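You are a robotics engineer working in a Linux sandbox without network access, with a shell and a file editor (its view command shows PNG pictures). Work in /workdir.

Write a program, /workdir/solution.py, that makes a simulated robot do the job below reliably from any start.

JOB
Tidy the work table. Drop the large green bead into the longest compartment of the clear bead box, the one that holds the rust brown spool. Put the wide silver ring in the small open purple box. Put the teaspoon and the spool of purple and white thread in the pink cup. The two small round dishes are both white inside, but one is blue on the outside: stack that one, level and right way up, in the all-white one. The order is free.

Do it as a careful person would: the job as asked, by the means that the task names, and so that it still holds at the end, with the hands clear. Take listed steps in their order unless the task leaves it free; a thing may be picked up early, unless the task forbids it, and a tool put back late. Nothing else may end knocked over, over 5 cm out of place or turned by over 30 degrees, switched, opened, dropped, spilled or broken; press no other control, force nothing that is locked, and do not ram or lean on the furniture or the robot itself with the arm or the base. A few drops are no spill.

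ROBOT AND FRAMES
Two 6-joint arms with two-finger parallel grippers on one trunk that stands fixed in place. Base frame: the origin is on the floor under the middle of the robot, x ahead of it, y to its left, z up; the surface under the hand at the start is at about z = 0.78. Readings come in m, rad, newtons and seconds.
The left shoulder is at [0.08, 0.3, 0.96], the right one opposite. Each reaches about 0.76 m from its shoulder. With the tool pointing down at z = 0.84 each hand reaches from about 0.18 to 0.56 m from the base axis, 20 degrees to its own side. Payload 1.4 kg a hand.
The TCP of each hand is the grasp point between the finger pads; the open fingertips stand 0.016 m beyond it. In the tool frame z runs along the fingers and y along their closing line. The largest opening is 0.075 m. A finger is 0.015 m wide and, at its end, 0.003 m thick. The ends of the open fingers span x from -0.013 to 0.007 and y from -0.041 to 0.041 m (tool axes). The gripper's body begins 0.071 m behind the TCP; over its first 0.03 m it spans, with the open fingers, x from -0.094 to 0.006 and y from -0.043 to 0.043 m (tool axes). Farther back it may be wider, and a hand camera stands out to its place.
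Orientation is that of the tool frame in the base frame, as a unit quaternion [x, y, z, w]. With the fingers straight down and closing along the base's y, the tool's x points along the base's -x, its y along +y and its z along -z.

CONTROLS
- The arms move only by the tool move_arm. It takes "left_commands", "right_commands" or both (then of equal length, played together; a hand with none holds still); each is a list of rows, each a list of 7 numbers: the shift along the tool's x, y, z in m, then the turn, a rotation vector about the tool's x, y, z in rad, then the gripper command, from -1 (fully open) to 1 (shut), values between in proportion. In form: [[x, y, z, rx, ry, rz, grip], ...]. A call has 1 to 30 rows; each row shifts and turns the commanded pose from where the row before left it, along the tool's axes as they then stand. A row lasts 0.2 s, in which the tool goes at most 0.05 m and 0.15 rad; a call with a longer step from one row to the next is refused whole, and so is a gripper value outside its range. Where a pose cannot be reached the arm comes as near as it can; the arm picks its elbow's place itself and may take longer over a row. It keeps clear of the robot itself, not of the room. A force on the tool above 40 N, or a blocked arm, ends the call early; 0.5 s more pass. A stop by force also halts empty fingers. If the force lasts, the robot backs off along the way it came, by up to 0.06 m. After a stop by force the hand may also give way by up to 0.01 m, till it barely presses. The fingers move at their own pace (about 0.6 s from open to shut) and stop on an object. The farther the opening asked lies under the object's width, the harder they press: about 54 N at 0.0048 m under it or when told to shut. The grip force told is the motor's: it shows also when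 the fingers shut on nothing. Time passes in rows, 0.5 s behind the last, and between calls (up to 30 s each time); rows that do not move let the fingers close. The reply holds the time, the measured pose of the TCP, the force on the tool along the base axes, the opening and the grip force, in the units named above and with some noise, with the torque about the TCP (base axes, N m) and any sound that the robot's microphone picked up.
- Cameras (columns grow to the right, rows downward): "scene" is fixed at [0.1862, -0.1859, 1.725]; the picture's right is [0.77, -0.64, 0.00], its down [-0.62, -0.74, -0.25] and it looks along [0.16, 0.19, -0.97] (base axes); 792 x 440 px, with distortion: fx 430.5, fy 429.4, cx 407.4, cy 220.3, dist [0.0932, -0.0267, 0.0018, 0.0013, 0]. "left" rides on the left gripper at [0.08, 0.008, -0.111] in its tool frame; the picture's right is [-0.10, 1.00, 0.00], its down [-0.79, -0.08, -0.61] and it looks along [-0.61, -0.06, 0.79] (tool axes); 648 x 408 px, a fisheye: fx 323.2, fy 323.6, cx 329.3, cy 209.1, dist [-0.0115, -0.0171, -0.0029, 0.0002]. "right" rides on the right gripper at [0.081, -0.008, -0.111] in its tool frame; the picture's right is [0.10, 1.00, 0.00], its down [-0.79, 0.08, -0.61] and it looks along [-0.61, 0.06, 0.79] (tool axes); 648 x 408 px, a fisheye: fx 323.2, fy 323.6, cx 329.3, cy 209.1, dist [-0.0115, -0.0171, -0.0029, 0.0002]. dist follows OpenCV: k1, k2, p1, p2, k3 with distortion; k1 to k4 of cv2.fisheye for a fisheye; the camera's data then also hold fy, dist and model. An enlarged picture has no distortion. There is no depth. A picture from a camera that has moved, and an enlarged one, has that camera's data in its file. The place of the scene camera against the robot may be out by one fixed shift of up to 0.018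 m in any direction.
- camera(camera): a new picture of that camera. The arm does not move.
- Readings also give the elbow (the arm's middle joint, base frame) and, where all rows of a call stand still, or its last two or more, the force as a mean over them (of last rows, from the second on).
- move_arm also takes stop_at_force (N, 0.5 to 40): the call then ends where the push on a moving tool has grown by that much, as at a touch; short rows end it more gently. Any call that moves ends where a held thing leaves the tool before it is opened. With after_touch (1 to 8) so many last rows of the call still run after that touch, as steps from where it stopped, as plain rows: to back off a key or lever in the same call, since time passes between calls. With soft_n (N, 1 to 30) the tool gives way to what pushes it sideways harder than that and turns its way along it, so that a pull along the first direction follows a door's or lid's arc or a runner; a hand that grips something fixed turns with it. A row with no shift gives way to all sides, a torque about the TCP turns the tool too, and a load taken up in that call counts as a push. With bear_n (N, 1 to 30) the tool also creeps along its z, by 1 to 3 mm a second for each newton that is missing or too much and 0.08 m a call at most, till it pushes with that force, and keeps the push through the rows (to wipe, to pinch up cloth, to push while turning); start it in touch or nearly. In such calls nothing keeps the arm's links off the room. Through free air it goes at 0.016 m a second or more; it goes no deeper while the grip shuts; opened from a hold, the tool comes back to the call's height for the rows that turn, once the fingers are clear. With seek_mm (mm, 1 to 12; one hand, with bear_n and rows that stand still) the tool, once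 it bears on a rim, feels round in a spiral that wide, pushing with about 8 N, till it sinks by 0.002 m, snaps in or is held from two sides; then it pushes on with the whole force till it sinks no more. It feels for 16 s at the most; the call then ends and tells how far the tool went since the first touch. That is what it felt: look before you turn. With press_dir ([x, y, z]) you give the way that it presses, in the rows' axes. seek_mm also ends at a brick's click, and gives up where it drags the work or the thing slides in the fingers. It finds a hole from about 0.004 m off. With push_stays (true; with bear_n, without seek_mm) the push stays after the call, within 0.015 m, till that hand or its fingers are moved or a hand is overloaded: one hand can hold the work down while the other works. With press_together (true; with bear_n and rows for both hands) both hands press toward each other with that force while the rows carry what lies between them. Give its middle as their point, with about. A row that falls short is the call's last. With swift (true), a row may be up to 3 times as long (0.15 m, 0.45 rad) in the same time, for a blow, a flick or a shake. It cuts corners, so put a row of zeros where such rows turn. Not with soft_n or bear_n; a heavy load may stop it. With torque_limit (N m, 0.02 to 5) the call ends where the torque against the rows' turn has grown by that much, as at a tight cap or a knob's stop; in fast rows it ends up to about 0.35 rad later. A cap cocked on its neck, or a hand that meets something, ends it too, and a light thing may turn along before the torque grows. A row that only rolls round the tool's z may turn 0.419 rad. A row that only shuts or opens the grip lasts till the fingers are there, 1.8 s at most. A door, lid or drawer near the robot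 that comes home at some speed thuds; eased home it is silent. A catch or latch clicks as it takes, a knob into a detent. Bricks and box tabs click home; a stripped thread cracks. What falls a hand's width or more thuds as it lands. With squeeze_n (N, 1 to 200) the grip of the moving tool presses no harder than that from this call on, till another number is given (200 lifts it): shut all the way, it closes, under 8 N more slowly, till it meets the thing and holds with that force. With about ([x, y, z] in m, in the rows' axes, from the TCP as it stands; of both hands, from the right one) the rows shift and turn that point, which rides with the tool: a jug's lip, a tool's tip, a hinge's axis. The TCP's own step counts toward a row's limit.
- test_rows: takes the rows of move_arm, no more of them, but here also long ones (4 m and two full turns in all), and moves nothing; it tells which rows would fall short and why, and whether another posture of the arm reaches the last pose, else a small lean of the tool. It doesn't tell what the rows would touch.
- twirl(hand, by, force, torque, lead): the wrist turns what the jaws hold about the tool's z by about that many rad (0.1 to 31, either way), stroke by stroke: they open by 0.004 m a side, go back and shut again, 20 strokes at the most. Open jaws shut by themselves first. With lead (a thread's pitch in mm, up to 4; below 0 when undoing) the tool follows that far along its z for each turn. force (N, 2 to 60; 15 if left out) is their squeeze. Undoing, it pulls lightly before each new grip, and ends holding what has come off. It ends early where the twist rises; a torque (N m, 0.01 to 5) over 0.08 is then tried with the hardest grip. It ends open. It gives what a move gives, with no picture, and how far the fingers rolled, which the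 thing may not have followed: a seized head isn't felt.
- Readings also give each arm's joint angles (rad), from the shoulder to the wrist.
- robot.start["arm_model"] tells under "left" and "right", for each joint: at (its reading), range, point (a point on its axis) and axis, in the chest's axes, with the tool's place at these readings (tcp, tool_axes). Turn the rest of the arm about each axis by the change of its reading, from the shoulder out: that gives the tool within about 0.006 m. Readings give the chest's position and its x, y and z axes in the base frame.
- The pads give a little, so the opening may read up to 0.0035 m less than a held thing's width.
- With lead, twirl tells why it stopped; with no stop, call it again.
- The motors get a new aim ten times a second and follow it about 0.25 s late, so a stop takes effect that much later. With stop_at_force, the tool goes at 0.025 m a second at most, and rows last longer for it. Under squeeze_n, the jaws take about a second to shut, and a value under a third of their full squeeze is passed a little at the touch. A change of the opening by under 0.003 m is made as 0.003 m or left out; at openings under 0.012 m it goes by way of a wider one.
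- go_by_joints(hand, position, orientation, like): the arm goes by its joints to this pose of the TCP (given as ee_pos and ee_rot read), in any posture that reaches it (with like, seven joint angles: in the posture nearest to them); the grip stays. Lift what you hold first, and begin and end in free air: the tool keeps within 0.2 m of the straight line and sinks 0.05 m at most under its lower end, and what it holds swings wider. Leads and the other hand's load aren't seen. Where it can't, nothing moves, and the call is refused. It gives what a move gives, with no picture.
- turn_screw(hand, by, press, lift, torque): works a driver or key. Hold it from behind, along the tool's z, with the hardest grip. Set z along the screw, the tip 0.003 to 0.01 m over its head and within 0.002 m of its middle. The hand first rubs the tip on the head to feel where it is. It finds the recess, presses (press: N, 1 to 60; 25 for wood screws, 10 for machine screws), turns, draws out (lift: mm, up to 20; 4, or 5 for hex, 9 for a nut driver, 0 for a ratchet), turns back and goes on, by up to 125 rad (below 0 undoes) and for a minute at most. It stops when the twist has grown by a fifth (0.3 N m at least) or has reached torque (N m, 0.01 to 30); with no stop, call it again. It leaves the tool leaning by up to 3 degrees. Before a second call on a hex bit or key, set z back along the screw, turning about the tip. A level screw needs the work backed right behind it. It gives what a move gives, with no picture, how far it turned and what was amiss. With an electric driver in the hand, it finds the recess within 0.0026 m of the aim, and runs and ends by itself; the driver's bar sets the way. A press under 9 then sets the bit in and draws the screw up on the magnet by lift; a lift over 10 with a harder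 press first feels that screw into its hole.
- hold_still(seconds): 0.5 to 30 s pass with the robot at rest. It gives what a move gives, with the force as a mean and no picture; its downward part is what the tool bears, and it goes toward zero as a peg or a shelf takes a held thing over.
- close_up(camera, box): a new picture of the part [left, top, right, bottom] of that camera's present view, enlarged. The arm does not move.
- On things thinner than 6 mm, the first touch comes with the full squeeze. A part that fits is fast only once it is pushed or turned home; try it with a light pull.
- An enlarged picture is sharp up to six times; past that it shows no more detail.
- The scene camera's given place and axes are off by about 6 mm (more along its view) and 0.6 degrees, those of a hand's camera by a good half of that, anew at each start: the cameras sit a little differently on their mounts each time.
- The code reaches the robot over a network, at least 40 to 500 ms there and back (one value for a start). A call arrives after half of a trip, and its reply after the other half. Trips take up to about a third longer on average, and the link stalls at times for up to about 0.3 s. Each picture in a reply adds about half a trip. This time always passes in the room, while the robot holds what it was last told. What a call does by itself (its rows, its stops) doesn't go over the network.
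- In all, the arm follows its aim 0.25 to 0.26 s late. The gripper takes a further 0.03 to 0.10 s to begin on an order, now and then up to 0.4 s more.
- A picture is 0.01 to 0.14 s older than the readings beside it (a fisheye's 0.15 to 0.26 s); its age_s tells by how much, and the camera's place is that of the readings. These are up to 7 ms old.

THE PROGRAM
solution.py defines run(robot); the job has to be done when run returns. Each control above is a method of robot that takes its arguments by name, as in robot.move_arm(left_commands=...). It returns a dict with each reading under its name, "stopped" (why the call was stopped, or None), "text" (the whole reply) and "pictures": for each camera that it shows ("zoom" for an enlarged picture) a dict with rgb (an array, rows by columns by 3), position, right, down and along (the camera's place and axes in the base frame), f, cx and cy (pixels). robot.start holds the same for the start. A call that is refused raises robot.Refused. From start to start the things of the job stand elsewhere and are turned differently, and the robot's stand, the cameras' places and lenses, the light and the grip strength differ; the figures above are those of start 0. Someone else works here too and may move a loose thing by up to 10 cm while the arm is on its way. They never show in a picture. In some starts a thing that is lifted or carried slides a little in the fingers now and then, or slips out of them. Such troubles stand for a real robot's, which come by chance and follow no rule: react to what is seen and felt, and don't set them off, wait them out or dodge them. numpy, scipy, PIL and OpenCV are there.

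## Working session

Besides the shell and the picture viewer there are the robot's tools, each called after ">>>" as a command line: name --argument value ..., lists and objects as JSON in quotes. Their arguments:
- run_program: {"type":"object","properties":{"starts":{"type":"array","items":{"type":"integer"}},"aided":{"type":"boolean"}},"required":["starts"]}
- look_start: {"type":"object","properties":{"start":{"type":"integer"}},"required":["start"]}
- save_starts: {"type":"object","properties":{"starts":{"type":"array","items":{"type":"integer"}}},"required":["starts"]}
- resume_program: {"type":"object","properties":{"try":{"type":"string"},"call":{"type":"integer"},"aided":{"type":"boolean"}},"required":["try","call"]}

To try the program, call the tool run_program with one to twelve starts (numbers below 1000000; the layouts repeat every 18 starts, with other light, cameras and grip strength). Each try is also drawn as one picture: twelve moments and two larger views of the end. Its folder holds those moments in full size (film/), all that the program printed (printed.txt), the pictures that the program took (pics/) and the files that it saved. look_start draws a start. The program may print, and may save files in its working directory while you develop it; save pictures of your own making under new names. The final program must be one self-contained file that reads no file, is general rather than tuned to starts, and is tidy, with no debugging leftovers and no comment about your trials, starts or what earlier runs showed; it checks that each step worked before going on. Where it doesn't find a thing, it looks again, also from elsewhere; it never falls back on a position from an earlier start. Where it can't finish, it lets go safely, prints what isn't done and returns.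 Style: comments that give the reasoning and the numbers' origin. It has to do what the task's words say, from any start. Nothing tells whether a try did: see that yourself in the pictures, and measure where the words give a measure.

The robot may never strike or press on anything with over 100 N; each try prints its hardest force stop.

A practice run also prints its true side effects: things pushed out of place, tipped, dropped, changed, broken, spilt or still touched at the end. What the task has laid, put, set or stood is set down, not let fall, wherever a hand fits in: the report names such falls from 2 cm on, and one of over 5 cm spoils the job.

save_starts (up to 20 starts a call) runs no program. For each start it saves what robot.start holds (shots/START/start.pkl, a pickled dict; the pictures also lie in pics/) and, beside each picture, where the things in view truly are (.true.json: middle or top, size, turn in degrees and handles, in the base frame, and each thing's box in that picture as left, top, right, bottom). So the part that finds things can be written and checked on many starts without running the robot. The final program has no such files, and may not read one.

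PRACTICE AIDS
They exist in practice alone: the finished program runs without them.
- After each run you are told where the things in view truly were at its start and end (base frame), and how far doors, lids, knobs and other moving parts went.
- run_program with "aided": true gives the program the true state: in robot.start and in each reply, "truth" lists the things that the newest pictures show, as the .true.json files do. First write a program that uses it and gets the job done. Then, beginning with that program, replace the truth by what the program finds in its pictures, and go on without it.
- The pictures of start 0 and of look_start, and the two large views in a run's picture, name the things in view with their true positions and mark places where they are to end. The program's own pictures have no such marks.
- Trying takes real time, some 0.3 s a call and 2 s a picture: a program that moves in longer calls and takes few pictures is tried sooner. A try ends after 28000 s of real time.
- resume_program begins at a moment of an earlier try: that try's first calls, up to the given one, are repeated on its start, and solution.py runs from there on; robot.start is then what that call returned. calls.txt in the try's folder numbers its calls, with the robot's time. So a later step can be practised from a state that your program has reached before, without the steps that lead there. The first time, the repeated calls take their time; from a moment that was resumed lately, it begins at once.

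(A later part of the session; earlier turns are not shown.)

```bash
cd /workdir && cat src/c_things.py
```

```text
# ------------------------------------------------------------------ the things

def circle(radius, z, count=24):
    return radius * level(np.arange(count) * 2 * np.pi / count) + z * UP


def circles(*profile):
    return np.concatenate([circle(radius, z) for radius, z in profile])


def block_edges(middle, half):
    """Points along a block's edges, which a fisheye shows bent."""
    points = np.stack(grid(*[np.linspace(-1, 1, 5)] * 3), -1)
    return np.unique(middle + half * points[(np.abs(points) == 1).sum(1) >= 2], axis=0)


def lathed(profile, thickness, order=(0, 1, 2)):
    """Distance to a wall of this thickness whose line (radius, z) is turned about the z axis."""
    starts, steps = np.array(profile[:-1]), np.diff(profile, axis=0)

    def distance(points):
        x, y, z = (points[..., k] for k in order)
        r, nearest = np.hypot(x, y), np.inf
        for (r0, z0), (dr, dz) in zip(starts, steps):
            along = np.clip(((r - r0) * dr + (z - z0) * dz) / (dr * dr + dz * dz), 0, 1)
            nearest = np.minimum(nearest, np.hypot(r - r0 - along * dr, z - z0 - along * dz))
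        return nearest - thickness / 2
    return distance


def blocks(*corners):
    """Distance to blocks, each given by its lowest and its highest corner."""
    def distance(points):
        nearest = np.inf
        for low, high in corners:
            beyond = np.maximum(low - points, points - high)
            nearest = np.minimum(nearest, np.linalg.norm(np.maximum(beyond, 0), axis=-1) + np.minimum(beyond.max(-1), 0))
        return nearest
    return distance


class Shape:
    """A kind of thing in its own frame, which has its origin under the thing's middle.

    layers: for each colour the convex parts that show in it. hole: a part that does not.
    distance: of points from the solid thing. period: the turn after which it looks the same.
    unseen: parts that take up room but are not looked for."""

    def __init__(self, layers, distance, period=0.0, hole=None, unseen=()):
        self.layers, self.distance, self.period, self.hole = layers, distance, period, hole
        shown = np.concatenate([part for parts in layers.values() for part in parts])
        self.points = np.concatenate([shown, *unseen])
        self.radius = np.hypot(*shown[:, :2].T).max()
        self.middle = (shown[:, 2].min() + shown[:, 2].max()) / 2 * UP

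    def signed_parts(self, colour):
        return [(1, part) for part in self.layers[colour]] + ([] if self.hole is None else [(-1, self.hole)])


DISH_RADIUS, DISH_HEIGHT = 0.055, 0.024
DISH_WALL = lathed([(0.0, 0.003), (0.032, 0.003), (0.0535, 0.0225)], 0.005)
CUP_FLOOR, CUP_HEIGHT, CUP_INSIDE = 0.004, 0.075, (0.0255, 0.039)    # inside radius at floor and rim
SPOOL_RADIUS, SPOOL_HALF = 0.019, 0.0455
BOX_FLOOR = 0.003
# The teaspoon's handle as (x, height, half width), and its bowl.
HANDLE = np.array([[-0.070, 0.002, 0.004], [-0.052, 0.002, 0.0047], [-0.010, 0.009, 0.0035], [0.025, 0.0125, 0.0025]])
HANDLE_PARTS = [np.array([[x, side * half, z + up] for x, z, half in HANDLE[k:k + 2] for side in (-1, 1) for up in (-0.001, 0.001)])
                for k in range(3)]
BOWL = np.concatenate([circle(1, 0) * [0.023, 0.0145, 0] + [0.047, 0, 0.012],
                       circle(1, 0, 12) * [0.012, 0.0075, 0] + [0.047, 0, 0.003]])
# The bead box: the long compartment runs along x; its spool lies toward -x.
CASE_HALF, CASE_HEIGHT, CELL_Y, CELL_HALF = np.array([0.121, 0.086]), 0.038, -0.0215, 0.020

SHAPES = {
    "bead": Shape({"green": [circles((0.0055, 0.0), (0.0085, 0.004), (0.0085, 0.010), (0.0055, 0.014))]},
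                  lathed([(0.0, 0.007), (0.002, 0.007)], 0.014)),
    "ring": Shape({"silver": [circles((0.0145, 0.003), (0.013, 0.006))]},
                  lathed([(0.0115, 0.0029), (0.0115, 0.0031)], 0.006), hole=circle(0.009, 0.005)),
    "purple box": Shape({"purple": [block_edges([0, 0, 0.013], [0.043, 0.043, 0.013])]},
                        blocks(([-0.043, -0.043, 0], [0.043, 0.043, BOX_FLOOR]),
                               *[([-0.043, y, 0], [0.043, y + 0.003, 0.026]) for y in (-0.043, 0.04)],
                               *[([x, -0.043, 0], [x + 0.003, 0.043, 0.026]) for x in (-0.043, 0.04)]), np.pi / 2),
    "cup": Shape({"pink": [circles((0.028, 0.0), (0.0415, CUP_HEIGHT))]},
                 lathed([(0.0, 0.0025), (0.027, 0.0025), (0.0405, 0.0735)], 0.003)),
    "spool": Shape({"spool": [circles((0.012, -SPOOL_HALF), *[(0.0185, x) for x in np.linspace(-0.039, 0.039, 4)],
                                      (0.012, SPOOL_HALF))[:, [2, 0, 1]] + SPOOL_RADIUS * UP]},
                   lambda p: lathed([(0.013, -0.04), (0.013, 0.04)], 0.012, (1, 2, 0))(p - SPOOL_RADIUS * UP), np.pi),
    # What shows of the spool and the spoon once they stand in the cup.
    "spool's top": Shape({"yellow": [circle(0.013, 0.0)]}, None),
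    "spoon's handle": Shape({"silver": HANDLE_PARTS[:2]}, None),
    "spoon": Shape({"silver": [BOWL, *HANDLE_PARTS]},
                   blocks(([-0.07, -0.005, 0], [-0.02, 0.005, 0.008]), ([-0.02, -0.004, 0.005], [0.025, 0.004, 0.014]),
                          ([0.025, -0.0145, 0], [0.07, 0.0145, 0.014])), 2 * np.pi),
    "white dish": Shape({"white": [circles((0.033, 0.0), (DISH_RADIUS, DISH_HEIGHT))]}, DISH_WALL),
    "blue dish": Shape({"white": [circle(DISH_RADIUS, DISH_HEIGHT)]}, DISH_WALL, unseen=[circle(0.033, 0.0)]),
    "bead box": Shape({"clear": [np.concatenate([block_edges([0, 0, 0], [*CASE_HALF - 0.004, 0]),
                                                 block_edges([0, 0, CASE_HEIGHT], [*CASE_HALF, 0])])],
                       "rust": [block_edges([-0.044, CELL_Y, 0.033], [0.042, 0.015, 0.002])]},
                      blocks(([*-CASE_HALF, 0], [CASE_HALF[0], CELL_Y - CELL_HALF, CASE_HEIGHT]),
                             ([-CASE_HALF[0], CELL_Y + CELL_HALF, 0], [*CASE_HALF, CASE_HEIGHT]),
                             ([*-CASE_HALF, 0], [0, 0, CASE_HEIGHT]), ([*-CASE_HALF, 0], [*CASE_HALF, 0.002]),
                             ([CASE_HALF[0] - 0.005, -CASE_HALF[1], 0], [*CASE_HALF, CASE_HEIGHT])), 2 * np.pi),
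}


class Thing:
    """A thing at a pose: its origin and its axes as columns."""

    def __init__(self, name, position, axes):
        self.name, self.shape, self.position, self.axes = name, SHAPES[name], position, axes
        self.contrast = self.seen = 0.0     # how well it matched, and how much of it was in sight

    def at(self, points):
        return self.position + points @ self.axes.T

    @property
    def middle(self):
        return self.at(self.shape.middle)

    def own(self, points):
        return (points - self.position) @ self.axes

    def distance(self, points):
        return self.shape.distance(self.own(points))

    def into(self, tcp, axes):
        """This thing, posed in a tool's axes."""
        return Thing(self.name, (self.position - tcp) @ axes, axes.T @ self.axes)

    def out_of(self, tcp, axes):
        """This thing, posed in a tool's axes, back in the base frame."""
        return Thing(self.name, tcp + axes @ self.position, axes @ self.axes)

    @property
    def level_ways(self):
        return ANY_WAY[[0, 1, 5] if self.shape.period else [0, 1]]

    def moved(self, shift, swing=(0, 0, 0)):
        """This thing shifted, and turned about its middle."""
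        axes = turn(swing) @ self.axes
        return Thing(self.name, self.middle + shift - axes @ self.shape.middle, axes)

    def outlines(self, view, colour):
        return [(sign, cv2.convexHull(view.pixels(self.at(part)).astype(np.float32))[:, 0])
                for sign, part in self.shape.signed_parts(colour)]

    def silhouette(self, view, colour):
        mask = np.zeros(view.clear.shape, np.uint8)
        for sign, outline in self.outlines(view, colour):
            cv2.fillConvexPoly(mask, np.round(outline * 8).astype(np.int32), int(sign > 0), shift=3)
        return mask


def stances(name):
    """The thing over the origin, in each way that it can come to rest."""
    lying = Thing(name, np.zeros(3), np.eye(3))
    return [lying, lying.moved((SPOOL_HALF - SPOOL_RADIUS) * UP, [0, -np.pi / 2, 0])] if name == "spool" else [lying]


def apart(a, b):
    """How far the points of a thing are from where they were, allowing for its symmetry."""
    return cdist(a.at(a.shape.points), b.at(b.shape.points)).min(1).max()


# ------------------------------------------------------------------ finding things

# A thing that is there shows a contrast of 0.55 to 0.95; look-alikes mostly under 0.5, and 0.6 at the most.
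FAIR, SURE, CERTAIN = 0.4, 0.55, 0.68
# The ways a fit may move a thing, each by a first step: shifts, then turns.
ANY_WAY = np.diag([0.003, 0.003, 0.003, 0.05, 0.05, 0.05])


def sum_inside(row_sums, outline):
    """The sum of an image inside a convex outline, from its running sums along the
    rows (Green's theorem). It changes smoothly with the outline, which a fit needs."""
    closed = np.concatenate([outline, outline[:1]])
    marks = np.concatenate([[0], np.cumsum(np.linalg.norm(np.diff(closed, axis=0), axis=1))])
    at = np.linspace(0, marks[-1], 161)
    x, y = np.interp(at, marks, closed[:, 0]), np.interp(at, marks, closed[:, 1])
    return map_coordinates(row_sums, [(y[1:] + y[:-1]) / 2 + 1, (x[1:] + x[:-1]) / 2 + 0.5],
                           order=1, mode="nearest") @ np.diff(y)


def telling(view, others):
    """How much each pixel tells: nothing where it shows the hand or another known thing."""
    weight = view.clear.astype(np.float32)
    for other in others:
        for colour in other.shape.layers:
            weight *= 1 - other.silhouette(view, colour) * view.colour(colour)
    return weight


def fit(thing, views, ways, others=()):
    return best_fit([thing], views, ways, others)


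def best_fit(guesses, views, ways, others):
    """Move the best of the guesses in the given ways till its outlines best enclose its colours."""
    weights = [telling(view, others) for view in views]
    sums = [(view, colour, np.pad((2 * view.colour(colour) - 1) * weight, 1).cumsum(1))
            for view, weight in zip(views, weights) for colour in guesses[0].shape.layers]

    def match(trial):
        return sum(sign * sum_inside(row_sums, outline) for view, colour, row_sums in sums
                   for sign, outline in trial.outlines(view, colour))

    def cost(x):    # the first term holds back what the pictures do not tell
        return 0.5 * x @ x - match(thing.moved(*np.split(x @ ways, 2)))

    thing, x = max(guesses, key=match), np.zeros(len(ways))
    for size in (1.5, 0.5):
        x = minimize(cost, x, method="Nelder-Mead", options={
            "initial_simplex": x + size * np.vstack([np.zeros(len(x)), np.eye(len(x))]),
            "xatol": 0.05, "fatol": 1.0, "maxfev": 60 * len(x)}).x
    return judged(thing.moved(*np.split(x @ ways, 2)), views, weights)


def judged(thing, views, weights):
    """Note how much more of its colour lies within the thing's outline than just outside."""
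    contrasts = []
    for colour in thing.shape.layers:
        inside, round_it, seen = np.zeros(2), np.zeros(2), [0.0]
        for view, weight in zip(views, weights):
            mask = thing.silhouette(view, colour)
            band = (cv2.dilate(mask, np.ones((13, 13), np.uint8)) - cv2.dilate(mask, np.ones((3, 3), np.uint8))) * view.clear
            inside += (view.colour(colour) * weight * mask).sum(), (weight * mask).sum()
            round_it += (view.colour(colour) * weight * band).sum(), band.sum()
            area = sum(sign * cv2.contourArea(outline) for sign, outline in thing.outlines(view, colour))
            seen.append(min(1.0, (weight * mask).sum() / (area + 1)))
        contrasts.append((inside[0] / (inside[1] + 10) - round_it[0] / (round_it[1] + 10), max(seen)))
    thing.contrast, thing.seen = np.mean(contrasts, 0)
    return thing


def best_views(thing, views):
    """The five views that show the most of a thing."""
    points = thing.at(thing.shape.points)[None]
    return sorted(views, key=lambda view: -view.sees(points).mean() ** 2 * view.sharpness(thing.middle))[:5]


def likely_places(stance, views, low, high, ground, others, count=3):
    """Where between the corners low and high a thing may stand so, at the heights that ground
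    gives: the best matches of its outline from above with the mean of the views' colours."""
    shape = stance.shape
    step = 0.002 if shape.radius < 0.1 else 0.004
    half = int((shape.radius + 0.012) / step)
    points = plane_points(np.subtract(low, half * step), np.add(high, half * step), step, stance.middle[2])
    points[..., 2] += ground(points)
    weights = [telling(view, others) for view in views]
    maps = {colour: overhead(views, [view.colour(colour) for view in views], points, weights) for colour in shape.layers}
    headings = np.arange(0, shape.period + 1e-6, 0.006 / shape.radius)
    scores = []
    for heading in headings:
        score = 0
        for colour in shape.layers:
            mask = np.zeros((2 * half + 1,) * 2, np.uint8)
            for sign, part in shape.signed_parts(colour):
                flat = (stance.at(part) @ turn(heading * UP).T)[:, 1::-1] / step + half
                cv2.fillConvexPoly(mask, cv2.convexHull(np.round(flat * 8).astype(np.int32)), int(sign > 0), shift=3)
            band = cv2.dilate(mask, np.ones((9, 9), np.uint8)) - mask
            score += cv2.matchTemplate(maps[colour], (mask / mask.sum() - band / band.sum()).astype(np.float32), cv2.TM_CCORR)
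        scores.append(score)
    best, turned, places = np.max(scores, 0), np.argmax(scores, 0), []
    for _ in range(count):
        i, j = np.unravel_index(best.argmax(), best.shape)
        if best[i, j] < 0.1:
            break
        places.append(stance.moved(points[i + half, j + half] - stance.middle, headings[turned[i, j]] * UP))
        cv2.circle(best, (int(j), int(i)), int(shape.radius / step), 0, -1)
    return places


def candidates(name, views, low, high, ground, others):
    """All fair matches of a thing standing on that ground, the best first."""
    found = [fit(guess, best_views(guess, views), guess.level_ways, others)
             for stance in stances(name) for guess in likely_places(stance, views, low, high, ground, others)]
    return sorted((thing for thing in found if thing.contrast > FAIR and thing.seen > 0.4), key=lambda thing: -thing.contrast)


def rim_pixels(view, middle):
    """Going outward from a dish's bright middle, the first steep fall in brightness on each line."""
    spokes = view.pixels(middle) + np.arange(10, 200)[:, None, None] * circle(1, 0, 120)[:, :2]
    light, clear = (cv2.remap(image, spokes.astype(np.float32), None, cv2.INTER_LINEAR)
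                    for image in (view.light, view.clear.astype(np.float32)))
    fall = light[:-4] - light[4:]
    edge = (fall[:-1] > 0.1) & (fall[:-1] > fall[1:]) & np.minimum.accumulate(clear > 0.99)[5:]
    return spokes[edge.argmax(0) + 2, np.arange(120)][edge.any(0)]


def fit_rim(dish, views):
    """Fit a dish's place and slant to the edge of its white inside, which stands out against glare and
    grey walls too. Its contrast is then the share of the rim in which such an edge was found."""
    def gaps(x):    # in pixels, from each edge point to the rim
        rim = dish.moved(*np.split(x @ ANY_WAY[:5], 2)).at(circle(DISH_RADIUS - 0.001, DISH_HEIGHT, 90))
        return np.concatenate([
            np.interp(heading_of(found - middle), heading_of(outline), np.hypot(*outline.T), period=2 * np.pi)
            - np.hypot(*(found - middle).T) for view, middle, found in zip(views, middles, edges)
            for outline in [view.pixels(rim) - middle]])

    middles = [view.pixels(dish.at(DISH_HEIGHT * UP)) for view in views]
    edges, x = [rim_pixels(view, dish.at(DISH_HEIGHT * UP)) for view in views], np.zeros(5)
    for noise in (8.0, 3.0, 1.0):
        x = least_squares(lambda x: np.append(softened(gaps(x)[:, None] / noise), 0.6 * x), x, max_nfev=20).x
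    new = dish.moved(*np.split(x @ ANY_WAY[:5], 2))
    new.contrast = (np.abs(gaps(x)) < 1.5).sum() / (120 * len(views))
    return new


class Slab:
    """A level rectangle that things can lie on: it encloses the large patches of its
    colour, or only the one under a thing that stands on it."""

    def __init__(self, colour, views, top, under=None):
        points = plane_points(REACH_LOW, REACH_HIGH, 0.004, top)
        weights = [telling(view, [under] if under else []) for view in views]
        patch = overhead(views, [view.colour(colour) for view in views], points, weights) > 0.5
        near = np.linalg.norm(points - under.position, axis=-1) < under.shape.radius if under else np.ones_like(patch)
        patch = patch | near if under else patch
        _, labels, stats, _ = cv2.connectedComponentsWithStats(
            cv2.morphologyEx(patch.astype(np.uint8), cv2.MORPH_OPEN, np.ones((4, 4), np.uint8)))
        kept = [label for label in np.unique(labels[near]) if label and stats[label, cv2.CC_STAT_AREA] > 300]
        middle, size, angle = cv2.minAreaRect(points[np.isin(labels, kept)][:, :2].astype(np.float32)) if kept else ((0, 0), (0, 0), 0)
        self.middle, self.half, self.axes = np.array([*middle, top]), np.array(size) / 2 + 0.003, turn(rad(angle) * UP)

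    def beside(self, points):
        """How far points lie outside its edges."""
        return (np.abs((points - self.middle) @ self.axes)[..., :2] - self.half).max(-1)
```

```bash
cd /workdir && cat src/d_bench.py
```

```text
# ------------------------------------------------------------------ the bench

# Poses of the left hand as (x, y, z, heading, tilt, roll), in degrees; the right hand takes
# their mirror images. They show the whole reach and turn every joint, 0.18 m over the table.
SURVEY = [(0.40, 0.30, 0.97, 0, 0, 0), (0.42, 0.30, 0.96, 90, 0, 0), (0.29, 0.30, 0.99, 0, 0, 0),
          (0.45, 0.32, 1.02, 10, 20, 0), (0.56, 0.17, 1.02, -10, 35, 0), (0.60, 0.13, 1.00, -20, 40, 90),
          (0.45, 0.10, 1.00, -25, 20, 0), (0.50, 0.08, 1.00, -25, 25, -90), (0.42, 0.14, 0.98, -100, 22, 0),
          (0.38, 0.28, 0.96, -110, 0, 0), (0.27, 0.12, 0.99, -25, 0, 0)]
PARKED = (0.25, 0.52, 0.98, 40, 0, 0)
# The beam that carries the arms, their feet and the camera's pole, with the margin that the robot keeps.
TRUNK = blocks(([-0.2, -0.44, 0.7], [0.16, 0.44, 0.885]), ([0.0, -0.04, 0.8], [0.13, 0.04, 1.8]),
               *[([-0.02, y - 0.06, 0.8], [0.13, y + 0.06, 1.0]) for y in (-0.3, 0.3)])
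CAMERA_SEAT = np.array([0.08, 0.0, -0.111])
VOXEL, CLUTTER_HEIGHT = 0.01, 0.13
STRAYING = 0.125                    # a thing may be moved by 0.1 m, and its place is not known exactly


def posture(arm, x, y, z, heading, tilt, roll):
    """The true angles at which the arm reads this pose, mirrored for the right arm."""
    axes = tool_axes(rad(arm.sign * heading), rad(tilt), rad(arm.sign * roll))
    return arm.kin.solve(np.array([x, arm.sign * y, z]) + arm.kin.shift, axes) + arm.zeros


def in_base(tcps, axes, points):
    """Points given in tool axes, for each of many poses."""
    return tcps[:, None] + points @ np.swapaxes(axes, 1, 2)


def arm_balls(arm, postures):
    """Middles and radii of balls that fill the hand behind its fingers, and the links."""
    elbow, wrist, hub, tcps, axes = arm.kin.chain(postures)
    links = [hub, (hub + wrist) / 2] + [wrist + part * (elbow - wrist) for part in np.linspace(0, 1, 6)]
    return (np.concatenate([in_base(tcps, axes, HAND_BALLS[:, :3]), np.stack(links, 1)], 1),
            np.append(HAND_BALLS[:, 3], [0.045] * len(links)))


def claimed_balls(arm):
    """Balls that fill an arm with its fingers, where it is and where it is about to go."""
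    postures = np.array([arm.angles, *arm.ahead[::2]])
    balls, radii = arm_balls(arm, postures)
    fingers = in_base(*arm.kin.pose(postures), np.array([[0.0, 0.0, 0.0], [-0.02, 0.0, -0.04]]))
    return np.concatenate([balls, fingers], 1).reshape(-1, 3), np.tile(np.append(radii, [0.04, 0.05]), len(postures))


def both_fingers(opening):
    depths = np.array([TIP, 0.01, 0.003, -0.005, -0.013, -0.024, -0.035, -0.048, -0.06])
    return np.concatenate([finger_points(opening, side, depths) for side in (-1, 1)])


class Bench:
    """The two arms and what they know of the table."""

    def __init__(self, robot):
        readings = dict(robot.start)
        self.arms = [Arm(robot, name, readings) for name in ("left", "right")]
        self.things = {}            # what stands on the table, by name
        self.inside = {}            # for each thing that lies in its goal, the goal's name
        self.laid_anew = set()      # the names of those that were taken and laid down again
        self.mat = self.scale = None    # the slabs; the scale is the one under a raised dish
        self.clutter = None         # distance to all else, on a grid
        self.first_views, self.first_things = [], []    # the table as it was found

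    def other(self, arm):
        return self.arms[arm is self.arms[0]]

    def besides(self, *names):
        """All known things but these, with what the hands hold."""
        held = [arm.carried() for arm in self.arms if arm.held]
        return [thing for thing in [*self.things.values(), *held] if thing.name not in names]

    def ground(self, points):
        """The height of what a thing would lie on at these points."""
        height = np.full(points.shape[:-1], TABLE)
        for slab in filter(None, (self.mat, self.scale)):
            height[slab.beside(points) < 0] = slab.middle[2]
        return height

    def update(self, thing):
        """Note a thing's new place; what lies in it has gone along."""
        for name, goal in self.inside.items():
            if goal == thing.name:
                self.things[name] = self.things[name].moved(thing.position - self.things[goal].position)
        self.things[thing.name] = thing

    # ---- the first look round

    def survey(self):
        views = []
        for arm in self.arms:
            tcp = arm.pose[0]
            arm.slide(np.array([tcp[0], tcp[1], max(tcp[2], 0.96)]), speed=0.15)
        for arm in self.arms:
            for pose in SURVEY:
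                with contextlib.suppress(Setback):      # a view from where it got to serves as well
                    arm.follow(joint_path(arm.intended, posture(arm, *pose)))
                views.append(arm.look())
            arm.follow(joint_path(arm.intended, posture(arm, *PARKED)))
        if calibrate(self.arms, views) < 300:
            print("Little of the table's grain could be matched; the arms may be some millimetres out.")
        self.take_stock(views)

    def take_stock(self, views):
        self.mat = Slab("mat", views, MAT)
        self.arms[0].grain = self.arms[1].grain = Grain(views, self.mat)
        for name in ("cup", "purple box", "bead box", "bead", "spool"):
            self.search(name, views, FAIR)
        self.tell_dishes_apart(views)
        for name in ("spoon", "ring"):      # bare metal last, when its look-alikes are known
            self.search(name, views, FAIR)
        self.map_clutter(views)
        self.first_views, self.first_things = views, list(self.things.values())
        for view in views:
            view.classes.clear()            # they fill much memory and are seldom needed again

    def search(self, name, views, least, round_about=None):
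        """Look in these views for a thing with the least contrast given, all over the
        table or as far as it may have strayed from a point. True if it was found."""
        low, high = (REACH_LOW, REACH_HIGH) if round_about is None else (round_about[:2] - STRAYING, round_about[:2] + STRAYING)
        for thing in candidates(name, views, low, high, self.ground, self.besides(name)):
            if thing.contrast > max(least, CERTAIN) or thing.contrast > least and not self.was_always_there(thing):
                self.update(thing)
                return True
        return False

    def was_always_there(self, thing):
        """Whether the first views show the like of a thing in its place: then it may be a look-alike."""
        views = best_views(thing, self.first_views)
        return judged(thing.moved(0), views, [telling(view, self.first_things) for view in views]).contrast > 0.25

    def tell_dishes_apart(self, views):
        """Find the two white rims, at whatever height, and see which has a blue wall under it."""
        others, rims = self.besides("white dish", "blue dish"), []
        for guess in likely_places(stances("blue dish")[0], views, REACH_LOW, REACH_HIGH, lambda points: TABLE + 0.015, others, 5):
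            rim = fit(guess, best_views(guess, views), ANY_WAY[:3], others)
            if rim.contrast > FAIR and abs(rim.position[2] - TABLE - 0.02) < 0.04:
                rims.append(rim)
        for rim in sorted(rims, key=lambda rim: -rim.contrast)[:2]:
            whole, shares = Thing("white dish", rim.position, rim.axes), np.zeros(2)
            for view in views:
                wall = cv2.erode(whole.silhouette(view, "white") & ~rim.silhouette(view, "white") & view.clear,
                                 np.ones((3, 3), np.uint8))
                shares += (view.colour("navy") * wall).sum(), (view.colour("white") * wall).sum()
            dish = rim if shares[0] > shares[1] else whole
            if dish.name not in self.things:
                if dish.position[2] > TABLE + 0.012 and self.scale is None:
                    self.scale = Slab("black", views, dish.position[2], dish)
                dish.position[2] = self.ground(dish.position)
                self.things[dish.name] = fit(dish, best_views(dish, views), dish.level_ways, others)

    def map_clutter(self, views):
        """Space is free where a view sees through it to the table or to a known thing.
        All other space counts as taken, up to the height of the tallest clutter."""
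        level_points = plane_points(REACH_LOW, REACH_HIGH, VOXEL, TABLE)
        layers = np.arange(0, CLUTTER_HEIGHT + 0.05, VOXEL)
        points = (level_points[:, :, None] + layers[:, None] * UP).reshape(len(level_points), -1, 3)
        free = np.zeros(points.shape[:2])
        for view in views:
            bare = np.maximum(view.colour("wood") + view.colour("mat"), 0)
            for thing in self.things.values():
                for colour in thing.shape.layers:
                    bare = np.maximum(bare, cv2.dilate(thing.silhouette(view, colour), np.ones((7, 7), np.uint8)))
            if self.scale is not None:
                bare = np.maximum(bare, view.covered([self.scale.middle + block_edges(0, [*self.scale.half, 0]) @ self.scale.axes.T]))
            # Closing takes out studs, seams and the fringes between colours.
            bare = cv2.morphologyEx(bare, cv2.MORPH_CLOSE, np.ones((7, 7), np.uint8)) * view.clear
            free += view.sample(bare, points) > 0.7
        free = (free > 0).reshape(*level_points.shape[:2], -1) | (layers > CLUTTER_HEIGHT)
        taken = ~np.maximum.accumulate(free, axis=2)        # nothing floats
        taken[:, :, :2] = False                             # papers and the like are no obstacle to the hand's bulk
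        self.clutter = distance_transform_edt(~taken) * VOXEL - VOXEL / 2

    # ---- keeping clear

    def distance(self, points, skip=()):
        """From points to the nearest thing or clutter; farther than 0.05 m is not told apart."""
        nearest = np.full(points.shape[:-1], 0.1)
        low = points[..., 2] < TABLE + CLUTTER_HEIGHT + 0.07
        points = points[low]
        some = map_coordinates(self.clutter, ((points - [*REACH_LOW, TABLE]) / VOXEL).T, order=1, mode="nearest")
        if self.scale is not None:
            some = np.minimum(some, np.maximum(points[:, 2] - self.scale.middle[2], self.scale.beside(points)))
        for thing in self.things.values():
            if thing.name not in skip:
                near = ((points - thing.middle) ** 2).sum(1) < (thing.shape.radius + 0.07) ** 2
                some[near] = np.minimum(some[near], thing.distance(points[near]))
        nearest[low] = some
        return nearest

    def clearances(self, arm, postures, opening, skip=()):
        """For each posture the room round the fingers (which may touch the table), and round the rest."""
        tcps, axes = arm.kin.pose(postures)
        fingers = self.distance(in_base(tcps, axes, both_fingers(opening)), skip).min(1)
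        balls, radii = arm_balls(arm, postures)
        room = np.minimum(self.distance(balls, skip), balls[..., 2] - TABLE)
        room[:, :len(HAND_BALLS)] = np.minimum(room, TRUNK(balls))[:, :len(HAND_BALLS)]
        theirs, their_radii = claimed_balls(self.other(arm))
        apart = (cdist(balls.reshape(-1, 3), theirs) - their_radii).min(1).reshape(room.shape) - 0.04
        fingers_apart = (cdist(tcps, theirs) - their_radii).min(1) - 0.05
        return fingers, np.minimum((np.minimum(room, apart) - radii).min(1), fingers_apart)

    def load_clearance(self, arm, held, postures, skip=()):
        points = in_base(*arm.kin.pose(postures), held.at(held.shape.points))
        return np.minimum(self.distance(points, skip), points[..., 2] - TABLE).min(1)

    def shortfall(self, arm, path):
        """By how much a path comes nearer to anything than it should."""
        tcps = arm.kin.pose(path)[0]
        # An empty hand passes 0.1 m over the table, and so over whatever may have been moved unseen.
        below = self.load_clearance(arm, arm.held, path) if arm.held else tcps[:, 2] - TIP - TABLE - 0.075
        room = np.array([*self.clearances(arm, path, arm.opening), below])
        # The soft arm cuts corners by a centimetre or two; the ends have the room they have.
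        way = np.cumsum(np.linalg.norm(np.diff(tcps, axis=0, prepend=tcps[:1]), axis=1))
        wanted = np.minimum(0.025, np.minimum(room[:, :1] + 0.2 * way, room[:, -1:] + 0.2 * (way[-1] - way)) - 0.003)
        return max(0.0, (wanted - room).max())

    def travel(self, arm, goal, onward=()):
        """Go to a posture by the lowest way that keeps well clear of everything, provided
        that the robot would also go on through the postures onward. False if there is none."""
        def raised(q, part):        # toward a posture with the hand 0.27 m over the table
            return q + part * (np.array([q[0], 0.35, 1.15, 1.1, q[4], q[5]]) - q)

        def drawn_in(q):            # the same nearer to the shoulder, where it passes the other arm
            return np.array([q[0], -0.1, 1.0, 1.2, np.pi / 2, q[5]])

        arm.come_out()
        start = arm.intended
        ways = [[start, raised(start, first), raised(goal, second), goal] for first, second in
                [(0, 0), (0.2, 0.2), (0.5, 0.1), (0.1, 0.5), (0.5, 0.5), (1, 0.4), (0.4, 1), (1, 1)]]
        ways.append([start, raised(start, 0.6), drawn_in(start), drawn_in(goal), raised(goal, 0.6), goal])
        paths = [np.concatenate([joint_path(a, b) for a, b in zip(stops, stops[1:])]) for stops in ways]
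        for shortfall, k in sorted((self.shortfall(arm, path), k) for k, path in enumerate(paths)):
            marks = paths[k][np.linspace(0, len(paths[k]) - 1, 19).astype(int)]
            if shortfall < 0.015 and arm.allows(np.array([*marks, *onward])):
                arm.follow(paths[k], 0.15 if arm.held else 0.22)
                arm.ahead = list(onward)
                return True
        arm.shunned.append(goal)
        return False

    def park(self, *arms):
        """Take these arms out of the way; the other one goes first if it bars the way."""
        def parked(arm):
            goal = posture(arm, *PARKED)
            return np.abs(arm.intended - goal).max() < 0.05 or self.travel(arm, goal)

        for arm in arms:
            if not (parked(arm) or parked(self.other(arm)) and parked(arm)):
                arm.slide(arm.pose[0] + 0.04 * UP)
                if not parked(arm):
                    raise Setback(f"the {arm.name} arm finds no clear way back")

    # ---- looking again

    def viewpoint(self, arm, point, elevation, not_along=()):
        """Score and posture for a look at a point from about this elevation, past the
        other hand, and from another side than the directions not_along."""
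        heading, tilt, roll, aside, far = grid(
            rad(np.arange(-180, 180, 20)), rad([0, 12, 25, 38, 50]), rad(np.arange(-180, 180, 30)), [-0.4, 0, 0.4], [0.22, 0.3])
        axes = tool_axes(heading, tilt, roll)
        # Some 18 degrees under the picture's top edge the point is clear of the fingers.
        ray = apply(axes, unit(np.stack([np.full_like(aside, -0.33), aside, np.ones_like(aside)], -1)))
        postures = arm.kin.solve(point - far[:, None] * ray - axes @ CAMERA_SEAT, axes)
        score = -10 * np.abs(np.arcsin(-ray[:, 2]) - elevation) - 15 * far - 2 * np.abs(aside)
        for direction in not_along:
            score -= 8 * np.maximum(unit(ray[:, :2]) @ unit(direction[:2] + 1e-9), 0) ** 2
        score -= 0.5 * np.nan_to_num(np.abs(postures - arm.intended)).max(1)
        balls, radii = arm_balls(self.other(arm), self.other(arm).angles[None])
        between = np.clip(ray @ (point - balls[0]).T, 0, far[:, None])
        score -= 10 * (np.linalg.norm(point - between[..., None] * ray[:, None] - balls, axis=-1) < radii + 0.025).any(1)
        best = np.flatnonzero((arm.slack(postures) > 0.12) & ~arm.shuns(postures))
        best = best[np.argsort(-score[best])[:600]]
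        if len(best):
            fingers, rest = self.clearances(arm, postures[best], arm.opening)
            best = best[(fingers > 0.035) & (rest > 0.025) & (arm.kin.pose(postures[best])[0][:, 2] > TABLE + 0.11)]
        return (score[best[0]], postures[best[0]]) if len(best) else (-np.inf, None)

    def look(self, arm):
        """A view without the pixels that the other hand's fingers may hide."""
        view, other = arm.look(), self.other(arm)
        tcp, axes = other.pose
        if np.linalg.norm(tcp - view.position) < 0.4 and view.sees(tcp[None, None]):
            view.clear &= ~view.covered([tcp + part @ axes.T for part in finger_slices(other.opening)])
        return view

    def look_at(self, point, elevation, arms, not_along=()):
        """A view of a point by the better placed of these arms, in a list; empty if none can get there."""
        for _ in range(4):
            plans = [(*self.viewpoint(arm, point, elevation, not_along), arm) for arm in arms]
            _, goal, arm = max(plans, key=lambda plan: plan[0])
            if goal is not None and self.travel(arm, goal):
                return [self.look(arm)]
        return []

    def look_round(self, point, elevations):
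        """Views of a point by the free hands, each from another side. From the second on, yields all so far."""
        views, free = [], [arm for arm in self.arms if not arm.held]
        for elevation in elevations:
            sides = [point - view.position for view in views[-2:] if np.linalg.norm((point - view.position)[:2]) > 0.08]
            views = views + self.look_at(point, elevation, free, sides)
            if len(views) > 1:
                yield views

    def follow_up(self, name, views):
        """Bring a thing's place up to date from fresh views. False if they do not show it."""
        old = self.things[name]
        if name == "bead box":
            # It has no sharp outline: a view or two tell whether it has stayed, but not finely where it is.
            shifts = plane_points((-0.1, -0.1), (0.11, 0.11), 0.02, 0.0).reshape(-1, 3)
            new = best_fit([old.moved(shift) for shift in shifts], views, old.level_ways, self.besides(name))
            return new.contrast > 0.25 and np.linalg.norm(new.position - old.position) < 0.02
        new = fit(old, views, old.level_ways, self.besides(name))
        if new.contrast > FAIR and new.seen > 0.4 and (new.contrast > SURE or apart(old, new) < 0.005):
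            self.update(new)
            return True
        return self.search(name, views, SURE, old.position)

    def notice_changes(self, views):
        """Look about for the nearby things that these views do not show where they were."""
        hidden = {"bead box", *self.inside, self.inside.get("blue dish")}
        for name, thing in list(self.things.items()):
            if name not in hidden and max(view.sharpness(thing.middle) for view in views) > 0.3:
                if judged(thing, views, [telling(view, self.besides(name)) for view in views]).contrast < 0.3:
                    self.search(name, views, CERTAIN, thing.position)

    def find_again(self, name):
        """Look for a thing from above where it was last, then from elsewhere, then all over the table."""
        self.park(*self.arms)
        views = []
        if name in self.things:
            last = self.things[name].middle
            last[2] = self.ground(last)
            for views in self.look_round(last, (1.4, 1.0, 1.0)):
                if (len(views) > 2 or name != "bead box") and self.search(name, views, 0.5, last):
                    return True
        for arm in self.arms:
            if not arm.held:
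                self.park(self.other(arm))
                for pose in SURVEY[2::2]:
                    if self.travel(arm, posture(arm, *pose)):
                        views.append(self.look(arm))
                if views and self.search(name, views, 0.5):
                    return True
        return False
```

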